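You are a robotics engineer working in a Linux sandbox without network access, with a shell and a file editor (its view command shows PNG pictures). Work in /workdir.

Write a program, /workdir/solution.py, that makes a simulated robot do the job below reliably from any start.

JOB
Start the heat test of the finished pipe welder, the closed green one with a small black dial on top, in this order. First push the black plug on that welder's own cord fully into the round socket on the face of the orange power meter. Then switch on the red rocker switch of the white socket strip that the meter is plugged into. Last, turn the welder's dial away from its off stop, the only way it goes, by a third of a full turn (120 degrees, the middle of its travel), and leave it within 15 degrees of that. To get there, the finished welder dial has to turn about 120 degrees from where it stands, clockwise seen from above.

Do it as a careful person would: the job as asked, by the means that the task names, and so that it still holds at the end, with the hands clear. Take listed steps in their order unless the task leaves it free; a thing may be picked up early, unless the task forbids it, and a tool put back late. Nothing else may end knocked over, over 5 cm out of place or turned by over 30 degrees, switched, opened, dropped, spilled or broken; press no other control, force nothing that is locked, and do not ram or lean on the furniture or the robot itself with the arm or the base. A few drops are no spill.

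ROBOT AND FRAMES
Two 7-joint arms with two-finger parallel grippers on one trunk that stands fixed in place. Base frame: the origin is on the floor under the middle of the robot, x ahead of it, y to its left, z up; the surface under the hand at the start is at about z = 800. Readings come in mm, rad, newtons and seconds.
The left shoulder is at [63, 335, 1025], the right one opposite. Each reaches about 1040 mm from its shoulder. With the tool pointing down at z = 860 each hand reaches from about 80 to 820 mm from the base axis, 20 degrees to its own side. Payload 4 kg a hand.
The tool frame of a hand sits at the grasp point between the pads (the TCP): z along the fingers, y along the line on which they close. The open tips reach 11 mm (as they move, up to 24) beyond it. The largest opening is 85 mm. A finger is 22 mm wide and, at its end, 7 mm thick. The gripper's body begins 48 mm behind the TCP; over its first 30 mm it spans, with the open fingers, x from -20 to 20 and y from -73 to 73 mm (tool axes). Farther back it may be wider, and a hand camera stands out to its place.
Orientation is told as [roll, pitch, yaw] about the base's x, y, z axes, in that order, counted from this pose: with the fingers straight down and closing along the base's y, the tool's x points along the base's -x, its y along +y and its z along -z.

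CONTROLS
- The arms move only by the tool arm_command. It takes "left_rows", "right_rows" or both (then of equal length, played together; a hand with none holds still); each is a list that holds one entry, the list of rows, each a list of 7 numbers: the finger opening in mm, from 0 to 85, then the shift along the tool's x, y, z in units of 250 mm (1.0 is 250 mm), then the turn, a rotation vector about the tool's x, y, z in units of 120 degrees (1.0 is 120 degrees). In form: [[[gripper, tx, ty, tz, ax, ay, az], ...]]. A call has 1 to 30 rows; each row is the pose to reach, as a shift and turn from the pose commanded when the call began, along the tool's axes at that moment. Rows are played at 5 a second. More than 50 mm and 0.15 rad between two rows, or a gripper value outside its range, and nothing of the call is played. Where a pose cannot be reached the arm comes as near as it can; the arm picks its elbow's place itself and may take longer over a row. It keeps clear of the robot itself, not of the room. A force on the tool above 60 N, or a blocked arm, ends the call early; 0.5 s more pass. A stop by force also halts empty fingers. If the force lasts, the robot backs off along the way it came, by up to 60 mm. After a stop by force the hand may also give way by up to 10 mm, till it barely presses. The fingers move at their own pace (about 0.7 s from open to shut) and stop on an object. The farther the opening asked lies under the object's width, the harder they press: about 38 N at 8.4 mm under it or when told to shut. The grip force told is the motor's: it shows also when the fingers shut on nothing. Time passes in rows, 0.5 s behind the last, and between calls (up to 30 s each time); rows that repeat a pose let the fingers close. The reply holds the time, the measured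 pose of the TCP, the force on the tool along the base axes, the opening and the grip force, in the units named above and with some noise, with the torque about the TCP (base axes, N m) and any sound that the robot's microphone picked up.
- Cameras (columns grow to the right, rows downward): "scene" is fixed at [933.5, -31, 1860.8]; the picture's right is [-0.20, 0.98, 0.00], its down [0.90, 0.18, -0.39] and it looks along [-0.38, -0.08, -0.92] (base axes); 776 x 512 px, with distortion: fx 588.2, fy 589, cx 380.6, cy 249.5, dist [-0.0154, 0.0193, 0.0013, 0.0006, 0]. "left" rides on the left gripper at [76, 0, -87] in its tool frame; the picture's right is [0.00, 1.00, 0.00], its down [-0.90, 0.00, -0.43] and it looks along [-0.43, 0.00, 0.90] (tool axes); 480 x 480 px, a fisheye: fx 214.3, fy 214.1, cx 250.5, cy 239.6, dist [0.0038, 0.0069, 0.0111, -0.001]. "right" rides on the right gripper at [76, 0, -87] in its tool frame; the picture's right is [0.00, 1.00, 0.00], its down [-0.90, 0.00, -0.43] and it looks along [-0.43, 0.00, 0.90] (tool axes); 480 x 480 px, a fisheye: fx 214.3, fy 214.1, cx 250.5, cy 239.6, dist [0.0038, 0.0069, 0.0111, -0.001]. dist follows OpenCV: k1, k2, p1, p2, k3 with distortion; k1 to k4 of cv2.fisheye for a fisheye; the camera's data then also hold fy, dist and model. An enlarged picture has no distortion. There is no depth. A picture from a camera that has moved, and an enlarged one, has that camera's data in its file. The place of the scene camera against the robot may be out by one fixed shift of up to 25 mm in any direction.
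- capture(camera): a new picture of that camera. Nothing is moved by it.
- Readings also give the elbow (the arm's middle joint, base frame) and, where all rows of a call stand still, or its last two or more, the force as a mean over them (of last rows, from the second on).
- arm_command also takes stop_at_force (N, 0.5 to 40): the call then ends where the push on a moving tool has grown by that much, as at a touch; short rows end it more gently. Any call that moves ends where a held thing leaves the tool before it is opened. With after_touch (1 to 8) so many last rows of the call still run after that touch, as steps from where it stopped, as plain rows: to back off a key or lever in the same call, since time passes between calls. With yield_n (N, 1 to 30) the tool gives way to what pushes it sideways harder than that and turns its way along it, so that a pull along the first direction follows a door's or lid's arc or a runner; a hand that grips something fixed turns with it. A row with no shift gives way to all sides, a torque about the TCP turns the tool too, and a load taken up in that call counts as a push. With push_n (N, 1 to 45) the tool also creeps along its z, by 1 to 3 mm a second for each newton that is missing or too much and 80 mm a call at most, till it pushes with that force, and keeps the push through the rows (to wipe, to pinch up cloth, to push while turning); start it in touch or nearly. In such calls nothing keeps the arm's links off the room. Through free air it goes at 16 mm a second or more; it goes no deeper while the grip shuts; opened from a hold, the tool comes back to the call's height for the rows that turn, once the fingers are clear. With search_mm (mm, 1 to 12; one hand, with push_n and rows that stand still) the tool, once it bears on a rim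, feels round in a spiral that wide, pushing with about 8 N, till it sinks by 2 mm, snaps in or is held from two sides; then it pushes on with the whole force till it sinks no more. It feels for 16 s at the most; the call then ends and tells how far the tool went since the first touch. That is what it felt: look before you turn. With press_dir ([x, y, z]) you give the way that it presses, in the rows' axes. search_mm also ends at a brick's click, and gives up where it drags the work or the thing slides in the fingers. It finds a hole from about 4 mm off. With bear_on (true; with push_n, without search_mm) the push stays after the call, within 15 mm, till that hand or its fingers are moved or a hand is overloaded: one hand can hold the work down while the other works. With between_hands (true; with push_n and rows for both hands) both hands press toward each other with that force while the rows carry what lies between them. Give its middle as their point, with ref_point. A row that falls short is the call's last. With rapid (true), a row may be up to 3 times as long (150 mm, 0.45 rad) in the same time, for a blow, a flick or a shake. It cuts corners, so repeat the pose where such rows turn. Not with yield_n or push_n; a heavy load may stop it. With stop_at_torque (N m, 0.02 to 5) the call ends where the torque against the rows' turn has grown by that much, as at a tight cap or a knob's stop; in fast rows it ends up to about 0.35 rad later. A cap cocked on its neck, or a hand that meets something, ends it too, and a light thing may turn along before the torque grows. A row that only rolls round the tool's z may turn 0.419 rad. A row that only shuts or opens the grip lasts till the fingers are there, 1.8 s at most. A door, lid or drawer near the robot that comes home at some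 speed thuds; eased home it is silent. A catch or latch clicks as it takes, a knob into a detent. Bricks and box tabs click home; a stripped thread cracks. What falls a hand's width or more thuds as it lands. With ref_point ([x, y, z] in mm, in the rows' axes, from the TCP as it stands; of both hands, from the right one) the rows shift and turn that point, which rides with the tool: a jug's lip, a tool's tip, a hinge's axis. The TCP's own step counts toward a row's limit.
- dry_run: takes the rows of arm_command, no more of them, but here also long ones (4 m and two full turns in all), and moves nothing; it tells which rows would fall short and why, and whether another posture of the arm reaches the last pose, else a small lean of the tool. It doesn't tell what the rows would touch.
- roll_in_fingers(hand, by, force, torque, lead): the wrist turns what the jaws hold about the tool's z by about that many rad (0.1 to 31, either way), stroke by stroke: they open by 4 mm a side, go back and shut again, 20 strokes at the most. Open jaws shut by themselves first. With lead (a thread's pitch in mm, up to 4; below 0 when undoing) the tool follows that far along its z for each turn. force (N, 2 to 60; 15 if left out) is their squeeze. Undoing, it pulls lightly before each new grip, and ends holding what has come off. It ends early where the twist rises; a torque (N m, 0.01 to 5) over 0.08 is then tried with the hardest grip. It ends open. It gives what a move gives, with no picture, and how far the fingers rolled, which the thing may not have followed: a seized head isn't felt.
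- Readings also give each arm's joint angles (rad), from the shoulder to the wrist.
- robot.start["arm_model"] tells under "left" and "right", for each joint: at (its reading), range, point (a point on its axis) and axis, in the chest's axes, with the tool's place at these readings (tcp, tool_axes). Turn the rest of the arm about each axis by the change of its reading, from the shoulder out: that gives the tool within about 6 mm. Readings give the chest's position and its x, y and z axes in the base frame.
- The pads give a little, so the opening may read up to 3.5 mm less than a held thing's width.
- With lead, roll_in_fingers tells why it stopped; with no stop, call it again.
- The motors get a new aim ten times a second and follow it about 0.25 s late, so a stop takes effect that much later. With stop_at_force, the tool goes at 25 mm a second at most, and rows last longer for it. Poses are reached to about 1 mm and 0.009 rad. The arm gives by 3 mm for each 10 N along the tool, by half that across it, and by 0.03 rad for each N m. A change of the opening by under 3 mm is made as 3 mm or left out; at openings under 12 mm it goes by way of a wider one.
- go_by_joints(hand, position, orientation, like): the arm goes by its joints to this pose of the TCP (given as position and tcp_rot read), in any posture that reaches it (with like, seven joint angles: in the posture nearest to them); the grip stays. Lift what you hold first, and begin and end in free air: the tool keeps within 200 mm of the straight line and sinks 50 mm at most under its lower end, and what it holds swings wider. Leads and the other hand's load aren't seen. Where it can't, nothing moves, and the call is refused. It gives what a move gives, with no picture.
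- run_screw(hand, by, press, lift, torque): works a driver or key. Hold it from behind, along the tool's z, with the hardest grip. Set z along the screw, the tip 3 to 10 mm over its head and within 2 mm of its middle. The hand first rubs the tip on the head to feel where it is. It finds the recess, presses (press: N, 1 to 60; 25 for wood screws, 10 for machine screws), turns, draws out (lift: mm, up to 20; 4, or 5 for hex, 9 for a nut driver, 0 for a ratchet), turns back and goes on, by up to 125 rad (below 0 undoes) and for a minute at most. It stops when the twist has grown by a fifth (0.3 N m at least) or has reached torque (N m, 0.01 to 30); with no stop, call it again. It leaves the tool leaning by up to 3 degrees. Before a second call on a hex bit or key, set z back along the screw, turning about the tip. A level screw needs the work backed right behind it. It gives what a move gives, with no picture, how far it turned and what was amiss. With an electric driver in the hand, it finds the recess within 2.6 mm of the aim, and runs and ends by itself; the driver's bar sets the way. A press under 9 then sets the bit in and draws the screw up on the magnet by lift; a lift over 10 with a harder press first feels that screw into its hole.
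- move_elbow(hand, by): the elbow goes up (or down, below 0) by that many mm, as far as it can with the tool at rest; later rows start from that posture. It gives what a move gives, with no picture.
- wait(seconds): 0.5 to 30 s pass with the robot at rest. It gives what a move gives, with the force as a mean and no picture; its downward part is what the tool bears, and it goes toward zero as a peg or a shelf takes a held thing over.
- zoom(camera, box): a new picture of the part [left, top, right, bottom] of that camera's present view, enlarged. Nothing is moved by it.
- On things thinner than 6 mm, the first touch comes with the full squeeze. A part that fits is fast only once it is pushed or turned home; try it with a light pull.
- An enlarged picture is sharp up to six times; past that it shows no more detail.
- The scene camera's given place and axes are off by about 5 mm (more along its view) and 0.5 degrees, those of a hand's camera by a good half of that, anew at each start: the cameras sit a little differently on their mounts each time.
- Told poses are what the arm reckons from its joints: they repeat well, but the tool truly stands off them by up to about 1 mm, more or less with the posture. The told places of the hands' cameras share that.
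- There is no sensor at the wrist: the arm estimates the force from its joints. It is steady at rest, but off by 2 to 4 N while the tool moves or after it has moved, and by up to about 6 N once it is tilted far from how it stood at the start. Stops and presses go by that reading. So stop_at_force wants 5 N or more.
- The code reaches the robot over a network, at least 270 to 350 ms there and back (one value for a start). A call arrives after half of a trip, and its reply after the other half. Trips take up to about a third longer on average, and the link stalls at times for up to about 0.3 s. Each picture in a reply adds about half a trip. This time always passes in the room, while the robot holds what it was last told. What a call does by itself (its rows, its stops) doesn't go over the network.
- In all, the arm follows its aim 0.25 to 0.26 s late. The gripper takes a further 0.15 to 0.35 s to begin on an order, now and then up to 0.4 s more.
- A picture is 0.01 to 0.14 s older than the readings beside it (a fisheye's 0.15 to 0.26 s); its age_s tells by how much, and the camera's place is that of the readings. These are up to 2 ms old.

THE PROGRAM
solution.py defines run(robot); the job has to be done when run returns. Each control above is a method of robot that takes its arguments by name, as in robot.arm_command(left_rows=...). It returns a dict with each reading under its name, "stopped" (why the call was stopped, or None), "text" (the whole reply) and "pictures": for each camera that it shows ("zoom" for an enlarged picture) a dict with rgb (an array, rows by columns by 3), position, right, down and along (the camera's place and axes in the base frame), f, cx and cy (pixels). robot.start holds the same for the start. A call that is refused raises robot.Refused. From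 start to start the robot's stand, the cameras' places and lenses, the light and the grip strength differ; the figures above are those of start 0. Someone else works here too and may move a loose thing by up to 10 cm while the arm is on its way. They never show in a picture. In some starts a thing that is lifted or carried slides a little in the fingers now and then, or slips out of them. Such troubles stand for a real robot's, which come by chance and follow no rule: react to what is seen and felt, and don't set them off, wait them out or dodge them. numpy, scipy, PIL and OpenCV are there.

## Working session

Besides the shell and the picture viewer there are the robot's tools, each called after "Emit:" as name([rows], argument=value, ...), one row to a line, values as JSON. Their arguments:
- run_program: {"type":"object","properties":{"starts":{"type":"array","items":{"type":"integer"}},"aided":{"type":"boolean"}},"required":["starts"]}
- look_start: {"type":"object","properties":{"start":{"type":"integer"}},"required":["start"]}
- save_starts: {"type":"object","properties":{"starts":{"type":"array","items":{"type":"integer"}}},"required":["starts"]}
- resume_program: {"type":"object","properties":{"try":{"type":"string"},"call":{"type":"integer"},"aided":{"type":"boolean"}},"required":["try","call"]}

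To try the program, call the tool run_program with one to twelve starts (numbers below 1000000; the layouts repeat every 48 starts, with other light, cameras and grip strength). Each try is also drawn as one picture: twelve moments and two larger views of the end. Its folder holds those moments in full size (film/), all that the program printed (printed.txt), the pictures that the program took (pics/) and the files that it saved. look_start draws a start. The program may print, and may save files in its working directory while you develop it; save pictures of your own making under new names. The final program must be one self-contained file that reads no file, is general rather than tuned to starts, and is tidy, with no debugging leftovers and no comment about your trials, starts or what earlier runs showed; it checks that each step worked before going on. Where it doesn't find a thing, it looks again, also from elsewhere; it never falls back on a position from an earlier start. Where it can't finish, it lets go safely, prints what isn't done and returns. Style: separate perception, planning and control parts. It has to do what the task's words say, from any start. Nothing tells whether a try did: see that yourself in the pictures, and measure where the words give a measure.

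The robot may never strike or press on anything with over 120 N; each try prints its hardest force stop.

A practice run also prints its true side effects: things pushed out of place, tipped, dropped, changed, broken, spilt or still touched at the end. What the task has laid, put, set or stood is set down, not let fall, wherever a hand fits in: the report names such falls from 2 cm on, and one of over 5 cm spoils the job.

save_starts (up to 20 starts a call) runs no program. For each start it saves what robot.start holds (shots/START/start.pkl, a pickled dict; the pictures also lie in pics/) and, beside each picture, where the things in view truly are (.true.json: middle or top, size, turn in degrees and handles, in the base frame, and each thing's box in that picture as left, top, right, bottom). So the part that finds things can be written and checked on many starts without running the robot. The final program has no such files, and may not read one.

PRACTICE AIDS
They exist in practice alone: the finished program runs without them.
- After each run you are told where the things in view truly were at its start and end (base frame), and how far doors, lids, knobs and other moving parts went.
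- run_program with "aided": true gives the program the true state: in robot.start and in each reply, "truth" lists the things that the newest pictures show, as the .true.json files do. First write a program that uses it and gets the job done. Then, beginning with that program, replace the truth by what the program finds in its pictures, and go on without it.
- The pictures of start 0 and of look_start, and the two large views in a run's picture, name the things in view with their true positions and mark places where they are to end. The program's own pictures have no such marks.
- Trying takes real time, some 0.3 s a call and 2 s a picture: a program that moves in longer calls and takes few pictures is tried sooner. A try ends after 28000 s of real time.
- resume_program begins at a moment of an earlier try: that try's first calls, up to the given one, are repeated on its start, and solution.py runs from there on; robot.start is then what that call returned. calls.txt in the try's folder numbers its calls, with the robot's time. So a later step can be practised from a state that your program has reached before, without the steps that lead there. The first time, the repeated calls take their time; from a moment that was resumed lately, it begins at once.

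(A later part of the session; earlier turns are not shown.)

Emit:
run_program(starts=[110,111,112,113,114,115,116,117,118,119,120,121])

```text
start 110: the program ran to its end; ended at 172 s after 74 calls; force stops 0; side effects: none; picture: runs/028_start110/film.png
truly, at the start (base frame, mm): finished welder plug middle [687.0, -265.0, 808.0], turned -2.0 degrees; power meter middle [505.0, 354.0, 832.0], turned -67.0 degrees; socket strip switch middle [625.0, 346.0, 826.0], turned to -11.0 degrees (shut -11.0, open 11.0); finished welder dial middle [666.0, -387.0, 853.0], turned to 0.0 degrees (shut 0.0, open 240.0); splice sleeve middle [418.0, 213.0, 827.0], turned -23.0 degrees; cord blue core middle [409.0, 197.0, 823.0]; long red lamp lead middle [402.0, 216.0, 825.0]; cord brown core middle [361.0, 207.0, 823.0]; thermostat capillary middle [350.0, 209.0, 824.0]; short lead sleeve middle [369.0, 255.0, 829.0], turned -22.0 degrees; short red lamp lead middle [364.0, 247.0, 826.0]; brown core sleeve middle [340.0, 215.0, 823.0], turned 152.0 degrees; screwdriver direction switch middle [341.0, -230.0, 834.0], slid to 0.0 (shut 0.0, open 7.0); wide sleeve middle [449.0, 149.0, 801.0], turned -14.0 degrees; wide sleeve middle [437.0, 128.0, 801.0], turned -137.0 degrees; wide sleeve middle [468.0, 139.0, 801.0], turned -76.0 degrees
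truly, at the end (base frame, mm): finished welder plug middle [510.0, 338.0, 870.0], turned -68.0 degrees; power meter middle [505.0, 354.0, 832.0], turned -67.0 degrees; socket strip switch middle [626.0, 346.0, 826.0], turned to 11.0 degrees (shut -11.0, open 11.0); finished welder dial middle [666.0, -387.0, 853.0], turned to 118.9 degrees (shut 0.0, open 240.0); finished welder flex middle [437.0, -78.0, 848.0]; splice sleeve middle [418.0, 213.0, 827.0], turned -23.0 degrees; cord blue core middle [409.0, 197.0, 823.0]; long red lamp lead middle [402.0, 216.0, 825.0]; cord brown core middle [361.0, 207.0, 823.0]; thermostat capillary middle [350.0, 209.0, 824.0]; short lead sleeve middle [369.0, 255.0, 829.0], turned -22.0 degrees; short red lamp lead middle [364.0, 247.0, 826.0]; brown core sleeve middle [340.0, 215.0, 823.0], turned 152.0 degrees; wide sleeve middle [449.0, 149.0, 801.0], turned -14.0 degrees; wide sleeve middle [437.0, 128.0, 801.0], turned -137.0 degrees; wide sleeve middle [468.0, 139.0, 801.0], turned -76.0 degrees
truly, parts that move: socket strip switch turns from -11 (shut) to 11 (open) degrees: -11 at the start, -11 to 11 on the way, 11 at the end; finished welder dial turns from 0 (shut) to 240 (open) degrees: 0 at the start, 0 to 118.9 on the way, 118.9 at the end; screwdriver direction switch slides from 0 (shut) to 7 (open) mm: 0 at the start, 0 to 0 on the way, 0 at the end; meter mode key slides from 0 (shut) to 2 (open) mm: -0 at the start, -0 to -0 on the way, -0 at the end; meter hold key slides from 0 (shut) to 2 (open) mm: -0 at the start, -0 to -0 on the way, -0 at the end; meter light key slides from 0 (shut) to 2 (open) mm: -0 at the start, -0 to -0 on the way, -0 at the end; meter reset key slides from 0 (shut) to 2 (open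) mm: -0 at the start, -0 to -0 on the way, -0 at the end
Done: push the plug into the meter.
Done: switch the strip on.
Done: turn the dial.

start 111: the program ran to its end; ended at 179 s after 75 calls; force stops 0; side effects: none; picture: runs/028_start111/film.png
truly, at the start (base frame, mm): finished welder plug middle [737.0, -265.0, 808.0], turned -2.0 degrees; power meter middle [555.0, 354.0, 832.0], turned -67.0 degrees; socket strip switch middle [675.0, 346.0, 826.0], turned to -11.0 degrees (shut -11.0, open 11.0); finished welder dial middle [716.0, -387.0, 853.0], turned to 0.0 degrees (shut 0.0, open 240.0); cordless screwdriver middle [392.0, -245.0, 816.0], turned -88.0 degrees; screwdriver cross bit middle [389.0, -155.0, 816.0], turned to -0.0 degrees (shut 0.0, open 360.0); long-nose pliers moving arm middle [415.0, -100.0, 805.0], turned to 0.0 degrees (shut 0.0, open -14.0); long-nose pliers middle [442.0, -78.0, 805.0], turned -178.0 degrees; finished welder flex middle [506.0, -347.0, 804.0]; thermostat capillary middle [400.0, 209.0, 824.0]; brown core sleeve middle [390.0, 215.0, 823.0], turned 152.0 degrees; cord brown core middle [411.0, 207.0, 823.0]; thermostat middle [385.0, 143.0, 815.0], turned 87.0 degrees; short red lamp lead middle [414.0, 247.0, 826.0]; short lead sleeve middle [419.0, 255.0, 829.0], turned -22.0 degrees; long red lamp lead middle [452.0, 216.0, 825.0]
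truly, at the end (base frame, mm): finished welder plug middle [559.0, 340.0, 870.0], turned -67.0 degrees; power meter middle [555.0, 354.0, 832.0], turned -67.0 degrees; socket strip switch middle [676.0, 346.0, 826.0], turned to 11.0 degrees (shut -11.0, open 11.0); finished welder dial middle [717.0, -387.0, 853.0], turned to 119.0 degrees (shut 0.0, open 240.0); screwdriver direction switch middle [390.0, -229.0, 834.0], slid to 0.0 (shut 0.0, open 7.0); cordless screwdriver middle [390.0, -244.0, 816.0], turned -91.0 degrees; screwdriver cross bit middle [392.0, -154.0, 816.0], turned to -0.0 degrees (shut 0.0, open 360.0); finished welder flex middle [488.0, -77.0, 848.0]; long-nose pliers moving arm middle [415.0, -100.0, 805.0], turned to 0.0 degrees (shut 0.0, open -14.0); long-nose pliers middle [442.0, -78.0, 805.0], turned -178.0 degrees; thermostat capillary middle [400.0, 209.0, 824.0]; brown core sleeve middle [390.0, 215.0, 823.0], turned 152.0 degrees; cord brown core middle [411.0, 207.0, 823.0]; thermostat middle [385.0, 143.0, 815.0], turned 87.0 degrees; short red lamp lead middle [414.0, 247.0, 826.0]; short lead sleeve middle [419.0, 255.0, 829.0], turned -22.0 degrees
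truly, parts that move: socket strip switch turns from -11 (shut) to 11 (open) degrees: -11 at the start, -11 to 11 on the way, 11 at the end; finished welder dial turns from 0 (shut) to 240 (open) degrees: 0 at the start, 0 to 119.3 on the way, 119 at the end; screwdriver cross bit turns from 0 (shut) to 360 (open) degrees: -0 at the start, -0 to -0 on the way, -0 at the end; long-nose pliers moving arm turns from 0 (shut) to -14 (open) degrees: 0 at the start, 0 to 0 on the way, 0 at the end; meter mode key slides from 0 (shut) to 2 (open) mm: -0 at the start, -0 to -0 on the way, -0 at the end; meter hold key slides from 0 (shut) to 2 (open) mm: -0 at the start, -0 to -0 on the way, -0 at the end; meter light key slides from 0 (shut) to 2 (open) mm: -0 at the start, -0 to -0 on the way, -0 at the end; meter reset key slides from 0 (shut) to 2 (open) mm: -0 at the start, -0 to -0 on the way, -0 at the end
Done: push the plug into the meter.
Done: switch the strip on.
Done: turn the dial.

start 112: the program ran to its end; ended at 170 s after 71 calls; force stops 0; side effects: none; picture: runs/028_start112/film.png
truly, at the start (base frame, mm): finished welder plug middle [787.0, -265.0, 808.0], turned -2.0 degrees; power meter middle [605.0, 354.0, 832.0], turned -67.0 degrees; socket strip switch middle [725.0, 346.0, 826.0], turned to -11.0 degrees (shut -11.0, open 11.0); finished welder dial middle [766.0, -387.0, 853.0], turned to 0.0 degrees (shut 0.0, open 240.0); thermostat middle [435.0, 143.0, 815.0], turned 87.0 degrees; thermostat capillary middle [450.0, 209.0, 824.0]; cord brown core middle [461.0, 207.0, 823.0]; short red lamp lead middle [464.0, 247.0, 826.0]; short lead sleeve middle [469.0, 255.0, 829.0], turned -22.0 degrees; long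 red lamp lead middle [502.0, 216.0, 825.0]; cord blue core middle [509.0, 197.0, 823.0]; splice sleeve middle [518.0, 213.0, 827.0], turned -23.0 degrees; half-built pipe welder middle [439.0, 222.0, 820.0], turned -73.0 degrees; cord grommet middle [516.0, 106.0, 808.0], turned -76.0 degrees; rubber band middle [441.0, 295.0, 822.0]; wide sleeve middle [537.0, 128.0, 801.0], turned -137.0 degrees
truly, at the end (base frame, mm): finished welder plug middle [610.0, 339.0, 870.0], turned -68.0 degrees; power meter middle [605.0, 354.0, 832.0], turned -67.0 degrees; socket strip switch middle [726.0, 346.0, 826.0], turned to 11.0 degrees (shut -11.0, open 11.0); finished welder dial middle [766.0, -387.0, 853.0], turned to 119.2 degrees (shut 0.0, open 240.0); thermostat capillary middle [450.0, 209.0, 824.0]; thermostat middle [435.0, 143.0, 815.0], turned 87.0 degrees; cord brown core middle [461.0, 207.0, 823.0]; short red lamp lead middle [464.0, 247.0, 826.0]; short lead sleeve middle [469.0, 255.0, 829.0], turned -22.0 degrees; long red lamp lead middle [502.0, 216.0, 825.0]; cord blue core middle [509.0, 197.0, 823.0]; splice sleeve middle [518.0, 213.0, 827.0], turned -23.0 degrees; half-built pipe welder middle [439.0, 222.0, 820.0], turned -73.0 degrees; cord grommet middle [516.0, 106.0, 808.0], turned -76.0 degrees; rubber band middle [441.0, 295.0, 822.0]; wide sleeve middle [537.0, 128.0, 801.0], turned -137.0 degrees
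truly, parts that move: socket strip switch turns from -11 (shut) to 11 (open) degrees: -11 at the start, -11 to 11 on the way, 11 at the end; finished welder dial turns from 0 (shut) to 240 (open) degrees: 0 at the start, 0 to 119.4 on the way, 119.2 at the end; meter mode key slides from 0 (shut) to 2 (open) mm: -0 at the start, -0 to -0 on the way, -0 at the end; meter hold key slides from 0 (shut) to 2 (open) mm: -0 at the start, -0 to -0 on the way, -0 at the end; meter light key slides from 0 (shut) to 2 (open) mm: -0 at the start, -0 to -0 on the way, -0 at the end; meter reset key slides from 0 (shut) to 2 (open) mm: -0 at the start, -0 to -0 on the way, -0 at the end
Done: push the plug into the meter.
Done: switch the strip on.
Done: turn the dial.

start 113: the program ran to its end; ended at 162 s after 70 calls; force stops 0; side effects: none; picture: runs/028_start113/film.png
truly, at the start (base frame, mm): finished welder plug middle [737.0, -315.0, 808.0], turned -2.0 degrees; power meter middle [555.0, 304.0, 832.0], turned -67.0 degrees; socket strip switch middle [675.0, 296.0, 826.0], turned to -11.0 degrees (shut -11.0, open 11.0); finished welder dial middle [716.0, -437.0, 853.0], turned to 0.0 degrees (shut 0.0, open 240.0); screwdriver cross bit middle [389.0, -205.0, 816.0], turned to -0.0 degrees (shut 0.0, open 360.0); long-nose pliers moving arm middle [415.0, -150.0, 805.0], turned to 0.0 degrees (shut 0.0, open -14.0); long-nose pliers middle [442.0, -128.0, 805.0], turned -178.0 degrees; cordless screwdriver middle [392.0, -295.0, 816.0], turned -88.0 degrees; cord brown core middle [411.0, 157.0, 823.0]; short lead sleeve middle [419.0, 205.0, 829.0], turned -22.0 degrees; long red lamp lead middle [452.0, 166.0, 825.0]; thermostat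 middle [385.0, 93.0, 815.0], turned 87.0 degrees; half-built pipe welder middle [389.0, 172.0, 820.0], turned -73.0 degrees; rubber band middle [391.0, 245.0, 822.0]; bubble wrap middle [388.0, 272.0, 820.0], its own corners [[392.0, 319.0, 817.0], [412.0, 245.0, 827.0], [430.0, 233.0, 826.0], [400.0, 315.0, 809.0]], 44% lying open; half-built welder flex middle [591.0, -71.0, 804.0]
truly, at the end (base frame, mm): finished welder plug middle [560.0, 288.0, 870.0], turned -68.0 degrees; power meter middle [555.0, 304.0, 832.0], turned -67.0 degrees; socket strip switch middle [676.0, 296.0, 826.0], turned to 11.0 degrees (shut -11.0, open 11.0); finished welder dial middle [716.0, -437.0, 853.0], turned to 119.2 degrees (shut 0.0, open 240.0); finished welder flex middle [489.0, -126.0, 847.0]; screwdriver cross bit middle [392.0, -203.0, 816.0], turned to -0.0 degrees (shut 0.0, open 360.0); long-nose pliers moving arm middle [415.0, -150.0, 805.0], turned to 0.0 degrees (shut 0.0, open -14.0); long-nose pliers middle [442.0, -128.0, 805.0], turned -178.0 degrees; cordless screwdriver middle [389.0, -292.0, 816.0], turned -92.0 degrees; cord brown core middle [411.0, 157.0, 823.0]; short lead sleeve middle [419.0, 205.0, 829.0], turned -22.0 degrees; long red lamp lead middle [452.0, 166.0, 825.0]; thermostat middle [385.0, 93.0, 815.0], turned 87.0 degrees; half-built pipe welder middle [389.0, 172.0, 820.0], turned -73.0 degrees; rubber band middle [391.0, 245.0, 822.0]; bubble wrap middle [388.0, 272.0, 820.0], its own corners [[392.0, 319.0, 817.0], [412.0, 245.0, 827.0], [430.0, 233.0, 826.0], [400.0, 315.0, 809.0]], 44% lying open
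truly, parts that move: socket strip switch turns from -11 (shut) to 11 (open) degrees: -11 at the start, -11 to 11 on the way, 11 at the end; finished welder dial turns from 0 (shut) to 240 (open) degrees: 0 at the start, 0 to 119.5 on the way, 119.2 at the end; screwdriver cross bit turns from 0 (shut) to 360 (open) degrees: -0 at the start, -0 to -0 on the way, -0 at the end; long-nose pliers moving arm turns from 0 (shut) to -14 (open) degrees: 0 at the start, 0 to 0 on the way, 0 at the end; meter hold key slides from 0 (shut) to 2 (open) mm: -0 at the start, -0 to -0 on the way, -0 at the end; meter mode key slides from 0 (shut) to 2 (open) mm: -0 at the start, -0 to -0 on the way, -0 at the end; meter light key slides from 0 (shut) to 2 (open) mm: -0 at the start, -0 to -0 on the way, -0 at the end; meter reset key slides from 0 (shut) to 2 (open) mm: -0 at the start, -0 to -0 on the way, -0 at the end
Done: push the plug into the meter.
Done: switch the strip on.
Done: turn the dial.

start 114: the program ran to its end; ended at 169 s after 71 calls; force stops 0; side effects: none; picture: runs/028_start114/film.png
truly, at the start (base frame, mm): finished welder plug middle [787.0, -315.0, 808.0], turned -2.0 degrees; power meter middle [605.0, 304.0, 832.0], turned -67.0 degrees; socket strip switch middle [725.0, 296.0, 826.0], turned to -11.0 degrees (shut -11.0, open 11.0); finished welder dial middle [766.0, -437.0, 853.0], turned to 0.0 degrees (shut 0.0, open 240.0); screwdriver direction switch middle [441.0, -280.0, 834.0], slid to 0.0 (shut 0.0, open 7.0); screwdriver cross bit middle [439.0, -205.0, 816.0], turned to -0.0 degrees (shut 0.0, open 360.0); short lead sleeve middle [469.0, 205.0, 829.0], turned -22.0 degrees; short red lamp lead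 middle [464.0, 197.0, 826.0]; cordless screwdriver middle [442.0, -295.0, 816.0], turned -88.0 degrees; thermostat capillary middle [450.0, 159.0, 824.0]; brown core sleeve middle [440.0, 165.0, 823.0], turned 152.0 degrees; cord brown core middle [461.0, 157.0, 823.0]; rubber band middle [441.0, 245.0, 822.0]; long red lamp lead middle [502.0, 166.0, 825.0]; half-built pipe welder middle [439.0, 172.0, 820.0], turned -73.0 degrees; splice sleeve middle [518.0, 163.0, 827.0], turned -23.0 degrees
truly, at the end (base frame, mm): finished welder plug middle [610.0, 288.0, 870.0], turned -68.0 degrees; power meter middle [605.0, 304.0, 832.0], turned -67.0 degrees; socket strip switch middle [726.0, 296.0, 826.0], turned to 11.0 degrees (shut -11.0, open 11.0); finished welder dial middle [767.0, -437.0, 853.0], turned to 118.9 degrees (shut 0.0, open 240.0); screwdriver direction switch middle [439.0, -272.0, 834.0], slid to 0.0 (shut 0.0, open 7.0); screwdriver cross bit middle [437.0, -197.0, 816.0], turned to 0.0 degrees (shut 0.0, open 360.0); cordless screwdriver middle [440.0, -287.0, 816.0], turned -88.0 degrees; short lead sleeve middle [469.0, 205.0, 829.0], turned -22.0 degrees; short red lamp lead middle [464.0, 197.0, 826.0]; thermostat capillary middle [450.0, 159.0, 824.0]; brown core sleeve middle [440.0, 165.0, 823.0], turned 152.0 degrees; cord brown core middle [461.0, 157.0, 823.0]; rubber band middle [441.0, 245.0, 822.0]; long red lamp lead middle [502.0, 166.0, 825.0]; half-built pipe welder middle [439.0, 172.0, 820.0], turned -73.0 degrees; splice sleeve middle [518.0, 163.0, 827.0], turned -23.0 degrees
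truly, parts that move: socket strip switch turns from -11 (shut) to 11 (open) degrees: -11 at the start, -11 to 11 on the way, 11 at the end; finished welder dial turns from 0 (shut) to 240 (open) degrees: 0 at the start, 0 to 119.8 on the way, 118.9 at the end; screwdriver direction switch slides from 0 (shut) to 7 (open) mm: 0 at the start, 0 to 0 on the way, 0 at the end; screwdriver cross bit turns from 0 (shut) to 360 (open) degrees: -0 at the start, -0 to -0 on the way, 0 at the end; meter mode key slides from 0 (shut) to 2 (open) mm: -0 at the start, -0 to -0 on the way, -0 at the end; meter hold key slides from 0 (shut) to 2 (open) mm: -0 at the start, -0 to -0 on the way, -0 at the end; meter light key slides from 0 (shut) to 2 (open) mm: -0 at the start, -0 to -0 on the way, -0 at the end; meter reset key slides from 0 (shut) to 2 (open) mm: -0 at the start, -0 to -0 on the way, -0 at the end
Done: push the plug into the meter.
Done: switch the strip on.
Done: turn the dial.

start 115: the program ran to its end; ended at 172 s after 74 calls; force stops 0; side effects: none; picture: runs/028_start115/film.png
truly, at the start (base frame, mm): finished welder plug middle [687.0, -315.0, 808.0], turned -2.0 degrees; power meter middle [505.0, 304.0, 832.0], turned -66.0 degrees; socket strip switch middle [625.0, 296.0, 826.0], turned to -11.0 degrees (shut -11.0, open 11.0); finished welder dial middle [666.0, -437.0, 853.0], turned to 0.0 degrees (shut 0.0, open 240.0); splice sleeve middle [418.0, 163.0, 827.0], turned -23.0 degrees; cord blue core middle [409.0, 148.0, 823.0]; long red lamp lead middle [402.0, 167.0, 825.0]; cord brown core middle [361.0, 157.0, 823.0]; thermostat capillary middle [350.0, 159.0, 824.0]; short lead sleeve middle [369.0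, 205.0, 829.0], turned -22.0 degrees; wide sleeve middle [449.0, 99.0, 801.0], turned -14.0 degrees; wide sleeve middle [468.0, 89.0, 801.0], turned -76.0 degrees; wide sleeve middle [437.0, 78.0, 801.0], turned -137.0 degrees; cord grommet middle [416.0, 56.0, 808.0], turned -76.0 degrees; short red lamp lead middle [364.0, 197.0, 826.0]; brown core sleeve middle [340.0, 165.0, 823.0], turned 152.0 degrees
truly, at the end (base frame, mm): finished welder plug middle [510.0, 288.0, 870.0], turned -68.0 degrees; power meter middle [505.0, 304.0, 832.0], turned -66.0 degrees; socket strip switch middle [626.0, 296.0, 826.0], turned to 11.0 degrees (shut -11.0, open 11.0); finished welder dial middle [667.0, -436.0, 853.0], turned to 118.9 degrees (shut 0.0, open 240.0); splice sleeve middle [418.0, 163.0, 827.0], turned -23.0 degrees; cord blue core middle [409.0, 148.0, 823.0]; long red lamp lead middle [402.0, 167.0, 825.0]; cord brown core middle [361.0, 157.0, 823.0]; thermostat capillary middle [350.0, 159.0, 824.0]; short lead sleeve middle [369.0, 205.0, 829.0], turned -22.0 degrees; wide sleeve middle [449.0, 99.0, 801.0], turned -14.0 degrees; wide sleeve middle [468.0, 89.0, 801.0], turned -76.0 degrees; wide sleeve middle [437.0, 78.0, 801.0], turned -137.0 degrees; cord grommet middle [416.0, 56.0, 808.0], turned -76.0 degrees; short red lamp lead middle [364.0, 197.0, 826.0]; brown core sleeve middle [340.0, 165.0, 823.0], turned 152.0 degrees
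truly, parts that move: socket strip switch turns from -11 (shut) to 11 (open) degrees: -11 at the start, -11 to 11 on the way, 11 at the end; finished welder dial turns from 0 (shut) to 240 (open) degrees: 0 at the start, 0 to 118.9 on the way, 118.9 at the end; meter hold key slides from 0 (shut) to 2 (open) mm: -0 at the start, -0 to -0 on the way, -0 at the end; meter light key slides from 0 (shut) to 2 (open) mm: -0 at the start, -0 to -0 on the way, -0 at the end; meter mode key slides from 0 (shut) to 2 (open) mm: -0 at the start, -0 to -0 on the way, -0 at the end; meter reset key slides from 0 (shut) to 2 (open) mm: -0 at the start, -0 to -0 on the way, -0 at the end
Done: push the plug into the meter.
Done: switch the strip on.
Done: turn the dial.

start 116: the program ran to its end; ended at 174 s after 74 calls; force stops 0; side effects: none; picture: runs/028_start116/film.png
truly, at the start (base frame, mm): finished welder plug middle [687.0, -265.0, 808.0], turned -2.0 degrees; power meter middle [505.0, 354.0, 832.0], turned -67.0 degrees; socket strip switch middle [625.0, 346.0, 826.0], turned to -11.0 degrees (shut -11.0, open 11.0); finished welder dial middle [666.0, -387.0, 853.0], turned to 0.0 degrees (shut 0.0, open 240.0); thermostat capillary middle [350.0, 209.0, 824.0]; brown core sleeve middle [340.0, 215.0, 823.0], turned 152.0 degrees; cord brown core middle [361.0, 207.0, 823.0]; short lead sleeve middle [369.0, 255.0, 829.0], turned -22.0 degrees; short red lamp lead middle [364.0, 247.0, 826.0]; long red lamp lead middle [402.0, 216.0, 825.0]; splice sleeve middle [418.0, 213.0, 827.0], turned -23.0 degrees; cord blue core middle [409.0, 197.0, 823.0]; thermostat middle [335.0, 143.0, 815.0], turned 87.0 degrees; half-built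 pipe welder middle [339.0, 222.0, 820.0], turned -73.0 degrees; rubber band middle [341.0, 295.0, 822.0]; bubble wrap middle [338.0, 322.0, 820.0], its own corners [[342.0, 369.0, 817.0], [362.0, 295.0, 827.0], [380.0, 283.0, 826.0], [350.0, 365.0, 809.0]], 44% lying open
truly, at the end (base frame, mm): finished welder plug middle [510.0, 339.0, 870.0], turned -66.0 degrees; power meter middle [505.0, 354.0, 832.0], turned -67.0 degrees; socket strip switch middle [626.0, 346.0, 826.0], turned to 11.0 degrees (shut -11.0, open 11.0); finished welder dial middle [666.0, -387.0, 853.0], turned to 118.6 degrees (shut 0.0, open 240.0); thermostat capillary middle [350.0, 209.0, 824.0]; brown core sleeve middle [340.0, 215.0, 823.0], turned 152.0 degrees; cord brown core middle [361.0, 207.0, 823.0]; short lead sleeve middle [369.0, 255.0, 829.0], turned -22.0 degrees; short red lamp lead middle [364.0, 247.0, 826.0]; long red lamp lead middle [402.0, 216.0, 825.0]; splice sleeve middle [418.0, 213.0, 827.0], turned -23.0 degrees; cord blue core middle [409.0, 197.0, 823.0]; thermostat middle [335.0, 143.0, 815.0], turned 87.0 degrees; half-built pipe welder middle [339.0, 222.0, 820.0], turned -73.0 degrees; rubber band middle [341.0, 295.0, 822.0]; bubble wrap middle [338.0, 322.0, 820.0], its own corners [[342.0, 369.0, 817.0], [362.0, 295.0, 827.0], [380.0, 283.0, 826.0], [350.0, 365.0, 809.0]], 44% lying open
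truly, parts that move: socket strip switch turns from -11 (shut) to 11 (open) degrees: -11 at the start, -11 to 11 on the way, 11 at the end; finished welder dial turns from 0 (shut) to 240 (open) degrees: 0 at the start, 0 to 118.6 on the way, 118.6 at the end; meter mode key slides from 0 (shut) to 2 (open) mm: -0 at the start, -0 to -0 on the way, -0 at the end; meter hold key slides from 0 (shut) to 2 (open) mm: -0 at the start, -0 to -0 on the way, -0 at the end; meter light key slides from 0 (shut) to 2 (open) mm: -0 at the start, -0 to -0 on the way, -0 at the end; meter reset key slides from 0 (shut) to 2 (open) mm: -0 at the start, -0 to -0 on the way, -0 at the end
Done: push the plug into the meter.
Done: switch the strip on.
Done: turn the dial.

start 117: the program ran to its end; ended at 193 s after 87 calls; force stops 0; side effects: none; picture: runs/028_start117/film.png
truly, at the start (base frame, mm): finished welder plug middle [737.0, -265.0, 808.0], turned -2.0 degrees; power meter middle [555.0, 354.0, 832.0], turned -67.0 degrees; socket strip switch middle [675.0, 346.0, 826.0], turned to -11.0 degrees (shut -11.0, open 11.0); finished welder dial middle [716.0, -387.0, 853.0], turned to 0.0 degrees (shut 0.0, open 240.0); thermostat capillary middle [400.0, 209.0, 824.0]; brown core sleeve middle [390.0, 215.0, 823.0], turned 152.0 degrees; cord brown core middle [411.0, 207.0, 823.0]; short lead sleeve middle [419.0, 255.0, 829.0], turned -22.0 degrees; short red lamp lead middle [414.0, 247.0, 826.0]; thermostat middle [385.0, 143.0, 815.0], turned 87.0 degrees; long red lamp lead middle [452.0, 216.0, 825.0]; cord blue core middle [459.0, 197.0, 823.0]; splice sleeve middle [468.0, 213.0, 827.0], turned -23.0 degrees; half-built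 pipe welder middle [389.0, 222.0, 820.0], turned -73.0 degrees; rubber band middle [391.0, 295.0, 822.0]; cord grommet middle [466.0, 106.0, 808.0], turned -76.0 degrees
truly, at the end (base frame, mm): finished welder plug middle [560.0, 339.0, 870.0], turned -66.0 degrees; power meter middle [555.0, 354.0, 832.0], turned -67.0 degrees; socket strip switch middle [676.0, 346.0, 826.0], turned to 11.0 degrees (shut -11.0, open 11.0); finished welder dial middle [716.0, -387.0, 853.0], turned to 119.3 degrees (shut 0.0, open 240.0); thermostat capillary middle [400.0, 209.0, 824.0]; brown core sleeve middle [390.0, 215.0, 823.0], turned 152.0 degrees; cord brown core middle [411.0, 207.0, 823.0]; short lead sleeve middle [419.0, 255.0, 829.0], turned -22.0 degrees; short red lamp lead middle [414.0, 247.0, 826.0]; thermostat middle [385.0, 143.0, 815.0], turned 87.0 degrees; long red lamp lead middle [452.0, 216.0, 825.0]; cord blue core middle [459.0, 197.0, 823.0]; splice sleeve middle [468.0, 213.0, 827.0], turned -23.0 degrees; half-built pipe welder middle [389.0, 222.0, 820.0], turned -73.0 degrees; rubber band middle [391.0, 295.0, 822.0]; cord grommet middle [466.0, 106.0, 808.0], turned -76.0 degrees
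truly, parts that move: socket strip switch turns from -11 (shut) to 11 (open) degrees: -11 at the start, -11 to 11 on the way, 11 at the end; finished welder dial turns from 0 (shut) to 240 (open) degrees: 0 at the start, 0 to 119.8 on the way, 119.3 at the end; meter mode key slides from 0 (shut) to 2 (open) mm: -0 at the start, -0 to -0 on the way, -0 at the end; meter hold key slides from 0 (shut) to 2 (open) mm: -0 at the start, -0 to -0 on the way, -0 at the end; meter light key slides from 0 (shut) to 2 (open) mm: -0 at the start, -0 to -0 on the way, -0 at the end; meter reset key slides from 0 (shut) to 2 (open) mm: -0 at the start, -0 to -0 on the way, -0 at the end
Done: push the plug into the meter.
Done: switch the strip on.
Done: turn the dial.

start 118: the program ran to its end; ended at 168 s after 71 calls; force stops 0; side effects: none; picture: runs/028_start118/film.png
truly, at the start (base frame, mm): finished welder plug middle [787.0, -265.0, 808.0], turned -2.0 degrees; power meter middle [605.0, 354.0, 832.0], turned -67.0 degrees; socket strip switch middle [725.0, 346.0, 826.0], turned to -11.0 degrees (shut -11.0, open 11.0); finished welder dial middle [766.0, -387.0, 853.0], turned to 0.0 degrees (shut 0.0, open 240.0); thermostat capillary middle [450.0, 209.0, 824.0]; cord brown core middle [461.0, 207.0, 823.0]; short lead sleeve middle [469.0, 255.0, 829.0], turned -22.0 degrees; short red lamp lead middle [464.0, 247.0, 826.0]; long red lamp lead middle [502.0, 216.0, 825.0]; cord blue core middle [509.0, 197.0, 823.0]; splice sleeve middle [518.0, 213.0, 827.0], turned -23.0 degrees; thermostat middle [435.0, 143.0, 815.0], turned 87.0 degrees; half-built pipe welder middle [439.0, 222.0, 820.0], turned -73.0 degrees; rubber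 band middle [441.0, 295.0, 822.0]; cord grommet middle [516.0, 106.0, 808.0], turned -76.0 degrees; wide sleeve middle [537.0, 128.0, 801.0], turned -137.0 degrees
truly, at the end (base frame, mm): finished welder plug middle [610.0, 338.0, 870.0], turned -67.0 degrees; power meter middle [605.0, 354.0, 832.0], turned -67.0 degrees; socket strip switch middle [726.0, 346.0, 826.0], turned to 11.0 degrees (shut -11.0, open 11.0); finished welder dial middle [766.0, -387.0, 853.0], turned to 119.4 degrees (shut 0.0, open 240.0); thermostat capillary middle [450.0, 209.0, 824.0]; brown core sleeve middle [440.0, 215.0, 823.0], turned 152.0 degrees; cord brown core middle [461.0, 207.0, 823.0]; short lead sleeve middle [469.0, 255.0, 829.0], turned -22.0 degrees; short red lamp lead middle [464.0, 247.0, 826.0]; long red lamp lead middle [502.0, 216.0, 825.0]; cord blue core middle [509.0, 197.0, 823.0]; splice sleeve middle [518.0, 213.0, 827.0], turned -23.0 degrees; thermostat middle [435.0, 143.0, 815.0], turned 87.0 degrees; half-built pipe welder middle [439.0, 222.0, 820.0], turned -73.0 degrees; rubber band middle [441.0, 295.0, 822.0]; cord grommet middle [516.0, 106.0, 808.0], turned -76.0 degrees
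truly, parts that move: socket strip switch turns from -11 (shut) to 11 (open) degrees: -11 at the start, -11 to 11 on the way, 11 at the end; finished welder dial turns from 0 (shut) to 240 (open) degrees: 0 at the start, 0 to 119.6 on the way, 119.4 at the end; meter mode key slides from 0 (shut) to 2 (open) mm: -0 at the start, -0 to -0 on the way, -0 at the end; meter hold key slides from 0 (shut) to 2 (open) mm: -0 at the start, -0 to -0 on the way, -0 at the end; meter light key slides from 0 (shut) to 2 (open) mm: -0 at the start, -0 to -0 on the way, -0 at the end; meter reset key slides from 0 (shut) to 2 (open) mm: -0 at the start, -0 to -0 on the way, -0 at the end
Done: push the plug into the meter.
Done: switch the strip on.
Done: turn the dial.

start 119: the program ran to its end; ended at 175 s after 74 calls; force stops 0; side effects: none; picture: runs/028_start119/film.png
truly, at the start (base frame, mm): finished welder plug middle [737.0, -315.0, 808.0], turned -2.0 degrees; power meter middle [555.0, 304.0, 832.0], turned -66.0 degrees; socket strip switch middle [675.0, 296.0, 826.0], turned to -11.0 degrees (shut -11.0, open 11.0); finished welder dial middle [716.0, -437.0, 853.0], turned to 0.0 degrees (shut 0.0, open 240.0); short lead sleeve middle [419.0, 205.0, 829.0], turned -22.0 degrees; short red lamp lead middle [414.0, 197.0, 826.0]; long red lamp lead middle [452.0, 167.0, 825.0]; thermostat capillary middle [400.0, 159.0, 824.0]; splice sleeve middle [468.0, 163.0, 827.0], turned -23.0 degrees; cord brown core middle [411.0, 157.0, 823.0]; brown core sleeve middle [390.0, 165.0, 823.0], turned 152.0 degrees; cord blue core middle [459.0, 148.0, 823.0]; meter mode key middle [524.0, 312.0, 858.0], slid to -0.0 (shut 0.0, open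 2.0); rubber band middle [391.0, 245.0, 822.0]; half-built pipe welder middle [389.0, 172.0, 820.0], turned -73.0 degrees; meter hold key middle [540.0, 319.0, 858.0], slid to -0.0 (shut 0.0, open 2.0)
truly, at the end (base frame, mm): finished welder plug middle [560.0, 289.0, 870.0], turned -69.0 degrees; power meter middle [555.0, 304.0, 832.0], turned -66.0 degrees; socket strip switch middle [676.0, 296.0, 826.0], turned to 11.0 degrees (shut -11.0, open 11.0); finished welder dial middle [717.0, -437.0, 853.0], turned to 119.5 degrees (shut 0.0, open 240.0); short lead sleeve middle [419.0, 205.0, 829.0], turned -22.0 degrees; short red lamp lead middle [414.0, 197.0, 826.0]; long red lamp lead middle [452.0, 167.0, 825.0]; thermostat capillary middle [400.0, 159.0, 824.0]; splice sleeve middle [468.0, 163.0, 827.0], turned -23.0 degrees; cord brown core middle [411.0, 157.0, 823.0]; brown core sleeve middle [390.0, 165.0, 823.0], turned 152.0 degrees; cord blue core middle [459.0, 148.0, 823.0]; meter mode key middle [524.0, 312.0, 858.0], slid to -0.0 (shut 0.0, open 2.0); rubber band middle [391.0, 245.0, 822.0]; half-built pipe welder middle [389.0, 172.0, 820.0], turned -73.0 degrees; meter hold key middle [540.0, 319.0, 858.0], slid to -0.0 (shut 0.0, open 2.0)
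truly, parts that move: socket strip switch turns from -11 (shut) to 11 (open) degrees: -11 at the start, -11 to 11 on the way, 11 at the end; finished welder dial turns from 0 (shut) to 240 (open) degrees: 0 at the start, 0 to 119.8 on the way, 119.5 at the end; meter mode key slides from 0 (shut) to 2 (open) mm: -0 at the start, -0 to -0 on the way, -0 at the end; meter hold key slides from 0 (shut) to 2 (open) mm: -0 at the start, -0 to -0 on the way, -0 at the end; screwdriver direction switch slides from 0 (shut) to 7 (open) mm: 0 at the start, 0 to 0 on the way, 0 at the end; meter light key slides from 0 (shut) to 2 (open) mm: -0 at the start, -0 to -0 on the way, -0 at the end; meter reset key slides from 0 (shut) to 2 (open) mm: -0 at the start, -0 to -0 on the way, -0 at the end
Done: push the plug into the meter.
Done: switch the strip on.
Done: turn the dial.

start 120: the program ran to its end; ended at 177 s after 74 calls; force stops 0; side effects: none; picture: runs/028_start120/film.png
truly, at the start (base frame, mm): finished welder plug middle [787.0, -315.0, 808.0], turned -2.0 degrees; power meter middle [605.0, 304.0, 832.0], turned -67.0 degrees; socket strip switch middle [725.0, 296.0, 826.0], turned to -11.0 degrees (shut -11.0, open 11.0); finished welder dial middle [766.0, -437.0, 853.0], turned to 0.0 degrees (shut 0.0, open 240.0); cord brown core middle [461.0, 157.0, 823.0]; long red lamp lead middle [502.0, 166.0, 825.0]; splice sleeve middle [518.0, 163.0, 827.0], turned -23.0 degrees; cord blue core middle [509.0, 147.0, 823.0]; half-built pipe welder middle [439.0, 172.0, 820.0], turned -73.0 degrees; rubber band middle [441.0, 245.0, 822.0]; thermostat middle [435.0, 93.0, 815.0], turned 87.0 degrees; bubble wrap middle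 [438.0, 272.0, 820.0], its own corners [[442.0, 319.0, 817.0], [462.0, 245.0, 827.0], [480.0, 233.0, 826.0], [450.0, 315.0, 809.0]], 44% lying open; wide sleeve middle [537.0, 78.0, 801.0], turned -137.0 degrees; wide sleeve middle [549.0, 99.0, 801.0], turned -14.0 degrees; cord grommet middle [516.0, 56.0, 808.0], turned -76.0 degrees; wide sleeve middle [525.0, 249.0, 801.0], turned -131.0 degrees
truly, at the end (base frame, mm): finished welder plug middle [610.0, 288.0, 870.0], turned -68.0 degrees; power meter middle [605.0, 304.0, 832.0], turned -67.0 degrees; socket strip switch middle [726.0, 296.0, 826.0], turned to 11.0 degrees (shut -11.0, open 11.0); finished welder dial middle [766.0, -437.0, 853.0], turned to 119.7 degrees (shut 0.0, open 240.0); cord brown core middle [461.0, 157.0, 823.0]; splice sleeve middle [518.0, 163.0, 827.0], turned -23.0 degrees; cord blue core middle [509.0, 147.0, 823.0]; half-built pipe welder middle [439.0, 172.0, 820.0], turned -73.0 degrees; rubber band middle [441.0, 245.0, 822.0]; thermostat middle [435.0, 93.0, 815.0], turned 87.0 degrees; bubble wrap middle [438.0, 272.0, 820.0], its own corners [[442.0, 319.0, 817.0], [462.0, 245.0, 827.0], [480.0, 233.0, 826.0], [450.0, 315.0, 809.0]], 44% lying open; wide sleeve middle [549.0, 99.0, 801.0], turned -14.0 degrees; cord grommet middle [516.0, 56.0, 808.0], turned -76.0 degrees; wide sleeve middle [525.0, 249.0, 801.0], turned -131.0 degrees; wide sleeve middle [568.0, 89.0, 801.0], turned -76.0 degrees; stiff green lamp lead middle [601.0, 123.0, 804.0], turned -88.0 degrees
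truly, parts that move: socket strip switch turns from -11 (shut) to 11 (open) degrees: -11 at the start, -11 to 11 on the way, 11 at the end; finished welder dial turns from 0 (shut) to 240 (open) degrees: 0 at the start, 0 to 119.8 on the way, 119.7 at the end; meter mode key slides from 0 (shut) to 2 (open) mm: -0 at the start, -0 to -0 on the way, -0 at the end; meter hold key slides from 0 (shut) to 2 (open) mm: -0 at the start, -0 to -0 on the way, -0 at the end; meter light key slides from 0 (shut) to 2 (open) mm: -0 at the start, -0 to -0 on the way, -0 at the end; meter reset key slides from 0 (shut) to 2 (open) mm: -0 at the start, -0 to -0 on the way, -0 at the end; long-nose pliers moving arm turns from 0 (shut) to -14 (open) degrees: 0 at the start, 0 to 0 on the way, 0 at the end
Done: push the plug into the meter.
Done: switch the strip on.
Done: turn the dial.

start 121: the program ran to its end; ended at 171 s after 73 calls; force stops 0; side effects: none; picture: runs/028_start121/film.png
truly, at the start (base frame, mm): finished welder plug middle [687.0, -315.0, 808.0], turned -2.0 degrees; power meter middle [505.0, 304.0, 832.0], turned -67.0 degrees; socket strip switch middle [625.0, 296.0, 826.0], turned to -11.0 degrees (shut -11.0, open 11.0); finished welder dial middle [666.0, -437.0, 853.0], turned to 0.0 degrees (shut 0.0, open 240.0); splice sleeve middle [418.0, 163.0, 827.0], turned -23.0 degrees; cord blue core middle [409.0, 147.0, 823.0]; long red lamp lead middle [402.0, 166.0, 825.0]; cord brown core middle [361.0, 157.0, 823.0]; thermostat capillary middle [350.0, 159.0, 824.0]; wide sleeve middle [449.0, 99.0, 801.0], turned -14.0 degrees; wide sleeve middle [468.0, 89.0, 801.0], turned -76.0 degrees; wide sleeve middle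 [437.0, 78.0, 801.0], turned -137.0 degrees; short lead sleeve middle [369.0, 205.0, 829.0], turned -22.0 degrees; stiff green lamp lead middle [501.0, 123.0, 804.0], turned -88.0 degrees; cord grommet middle [416.0, 56.0, 808.0], turned -76.0 degrees; short red lamp lead middle [364.0, 197.0, 826.0]
truly, at the end (base frame, mm): finished welder plug middle [510.0, 288.0, 871.0], turned -67.0 degrees; power meter middle [505.0, 304.0, 832.0], turned -67.0 degrees; socket strip switch middle [626.0, 296.0, 826.0], turned to 11.0 degrees (shut -11.0, open 11.0); finished welder dial middle [667.0, -436.0, 853.0], turned to 119.4 degrees (shut 0.0, open 240.0); splice sleeve middle [418.0, 163.0, 827.0], turned -23.0 degrees; cord blue core middle [409.0, 147.0, 823.0]; long red lamp lead middle [402.0, 166.0, 825.0]; cord brown core middle [361.0, 157.0, 823.0]; thermostat capillary middle [350.0, 159.0, 824.0]; wide sleeve middle [449.0, 99.0, 801.0], turned -14.0 degrees; wide sleeve middle [468.0, 89.0, 801.0], turned -76.0 degrees; wide sleeve middle [437.0, 78.0, 801.0], turned -137.0 degrees; short lead sleeve middle [369.0, 205.0, 829.0], turned -22.0 degrees; finished welder flex middle [438.0, -130.0, 848.0]; short red lamp lead middle [364.0, 197.0, 826.0]; stiff green lamp lead middle [501.0, 123.0, 804.0], turned -88.0 degrees
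truly, parts that move: socket strip switch turns from -11 (shut) to 11 (open) degrees: -11 at the start, -11 to 11 on the way, 11 at the end; finished welder dial turns from 0 (shut) to 240 (open) degrees: 0 at the start, 0 to 119.4 on the way, 119.4 at the end; meter hold key slides from 0 (shut) to 2 (open) mm: -0 at the start, -0 to -0 on the way, -0 at the end; meter light key slides from 0 (shut) to 2 (open) mm: -0 at the start, -0 to -0 on the way, -0 at the end; meter mode key slides from 0 (shut) to 2 (open) mm: -0 at the start, -0 to -0 on the way, -0 at the end; meter reset key slides from 0 (shut) to 2 (open) mm: -0 at the start, -0 to -0 on the way, -0 at the end
Done: push the plug into the meter.
Done: switch the strip on.
Done: turn the dial.
```

```bash
cd /workdir && cut -c1-220 runs/028_start117/calls.txt; echo; cut -c1-220 runs/028_start121/calls.txt | sed -n 45,64p; ls runs/028_start121/pics | grep png | tr '\n' ' '; echo;  ls runs/028_start117/pics | grep png | tr '\n' ' '
```

```text
1 4.9 s arm_command
2 7.2 s arm_command
3 12.3 s arm_command
4 14.5 s arm_command
5 14.9 s capture
6 15.7 s zoom
7 16.7 s capture
8 17.5 s zoom
9 20.4 s arm_command
10 22.9 s arm_command
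11 23.2 s capture
12 24.0 s zoom
13 25.6 s capture
14 26.8 s zoom
15 32.2 s arm_command
16 32.5 s zoom
17 33.1 s zoom
18 35.3 s arm_command
19 35.6 s zoom
20 38.7 s arm_command
21 40.3 s arm_command
22 41.8 s arm_command
23 45.2 s arm_command
24 45.6 s capture
25 46.2 s zoom
26 47.9 s capture
27 49.3 s zoom
28 54.1 s arm_command
29 54.5 s zoom
30 55.1 s zoom
31 57.6 s arm_command
32 58.0 s zoom
33 61.0 s arm_command
34 62.6 s arm_command
35 64.9 s arm_command
36 67.1 s arm_command
37 68.6 s arm_command
38 70.0 s arm_command
39 70.3 s zoom
40 75.1 s arm_command
41 81.0 s arm_command
42 81.4 s zoom
43 82.0 s zoom
44 84.5 s arm_command
45 84.9 s zoom
46 87.8 s arm_command
47 89.4 s arm_command
48 96.4 s arm_command
49 100.2 s arm_command
50 100.5 s zoom
51 103.3 s arm_command
52 103.6 s zoom
53 104.4 s zoom
54 107.2 s arm_command
55 107.6 s zoom
56 108.3 s zoom
57 111.6 s arm_command
58 116.5 s arm_command
59 120.3 s arm_command
60 122.7 s arm_command
61 124.5 s arm_command
62 124.8 s zoom
63 130.4 s arm_command
64 130.8 s zoom
65 135.8 s arm_command
66 138.1 s arm_command
67 139.9 s arm_command
68 141.1 s arm_command
69 145.2 s arm_command
70 145.5 s zoom
71 148.3 s arm_command
72 151.5 s arm_command
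73 151.8 s zoom
74 158.0 s arm_command
75 159.8 s arm_command
76 161.5 s arm_command
77 166.3 s arm_command
78 168.3 s arm_command
79 169.4 s arm_command
80 172.1 s arm_command
81 172.4 s zoom
82 175.1 s arm_command
83 181.0 s arm_command
84 183.3 s arm_command
85 184.3 s arm_command
86 190.2 s arm_command
87 192.4 s arm_command

45 97.1 s arm_command
46 98.6 s arm_command
47 100.2 s arm_command
48 100.6 s zoom
49 106.2 s arm_command
50 106.7 s zoom
51 112.0 s arm_command
52 114.3 s arm_command
53 116.2 s arm_command
54 117.4 s arm_command
55 121.5 s arm_command
56 121.9 s zoom
57 125.0 s arm_command
58 128.1 s arm_command
59 128.5 s zoom
60 134.8 s arm_command
61 136.8 s arm_command
62 138.4 s arm_command
63 143.3 s arm_command
64 145.4 s arm_command
000_left.png 000_right.png 000_scene.png 007_left.png 008_zoom.png 009_left.png 010_zoom.png 015_right.png 016_zoom.png 017_right.png 018_zoom.png 021_zoom.png 022_zoom.png 024_zoom.png 033_zoom.png 038_zoom.png 039_zoom.png 041_zoom.png 048_zoom.png 051_zoom.png 052_zoom.png 054_zoom.png 055_zoom.png 062_zoom.png 065_zoom.png 073_zoom.png 077_zoom.png 087_zoom.png 
000_left.png 000_right.png 000_scene.png 007_left.png 008_zoom.png 009_left.png 010_zoom.png 015_right.png 016_zoom.png 017_right.png 018_zoom.png 021_zoom.png 022_zoom.png 024_zoom.png 031_right.png 032_zoom.png 033_right.png 034_zoom.png 037_zoom.png 038_zoom.png 040_zoom.png 049_zoom.png 054_zoom.png 055_zoom.png 057_zoom.png 064_zoom.png 067_zoom.png 068_zoom.png 070_zoom.png 071_zoom.png 079_zoom.png 082_zoom.png 089_zoom.png 093_zoom.png 103_zoom.png 
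```

View /workdir/runs/028_start121/film.png

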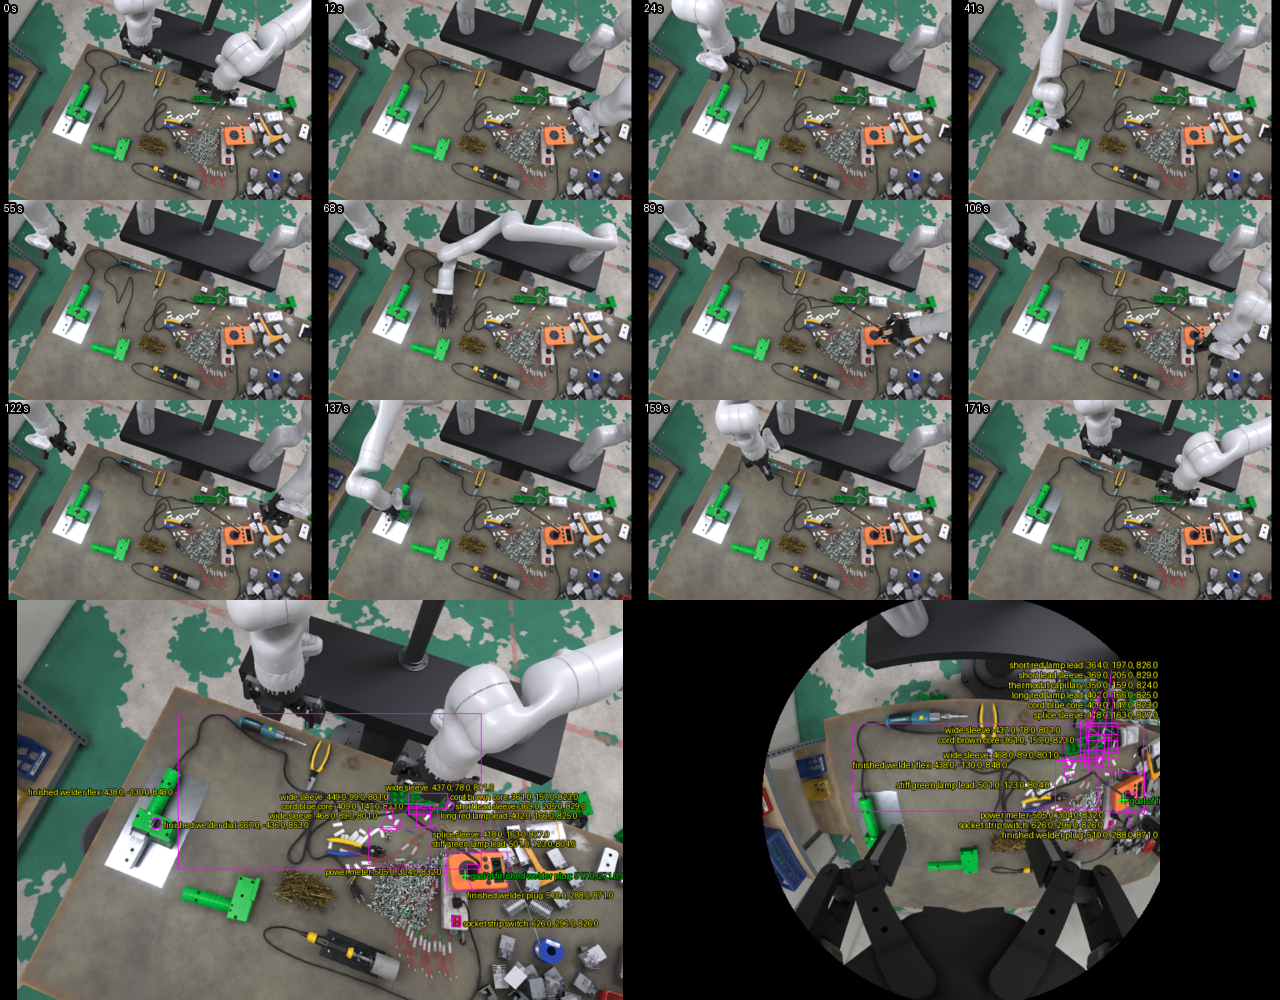

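```bash
cd /workdir && python -c "
from PIL import Image
def L(p,s=520): return Image.open(p).convert('RGB').resize((s,s))
ims=[L('runs/028_start121/pics/062_zoom.png'),L('runs/028_start120/pics/'+sorted(__import__('os').listdir('runs/028_start120/pics'))[-9]),L('runs/028_start117/pics/024_zoom.png'),L('runs/028_start117/pics/034_zoom.png'),L('runs/028_start117/pics/040_zoom.png'),L('runs/028_start117/pics/079_zoom.png')]
W=Image.new('RGB',(1560,1040))
for i,im in enumerate(ims): W.paste(im,((i%3)*520,(i//3)*520))
W.save('dev/check121.png')
a=Image.open('start0/pics/000_scene.png').convert('RGB').crop((520,280,776,440)).resize((1280,800),Image.LANCZOS); a.save('dev/a.png')
"; ls runs/028_start120/pics | grep png | tr '\n' ' '
```

```text
000_left.png 000_right.png 000_scene.png 007_left.png 008_zoom.png 009_left.png 010_zoom.png 015_right.png 016_zoom.png 017_right.png 018_zoom.png 021_zoom.png 022_zoom.png 024_zoom.png 033_zoom.png 038_zoom.png 039_zoom.png 041_zoom.png 048_zoom.png 051_zoom.png 052_zoom.png 054_zoom.png 055_zoom.png 064_zoom.png 067_zoom.png 075_zoom.png 079_zoom.png 089_zoom.png 
```

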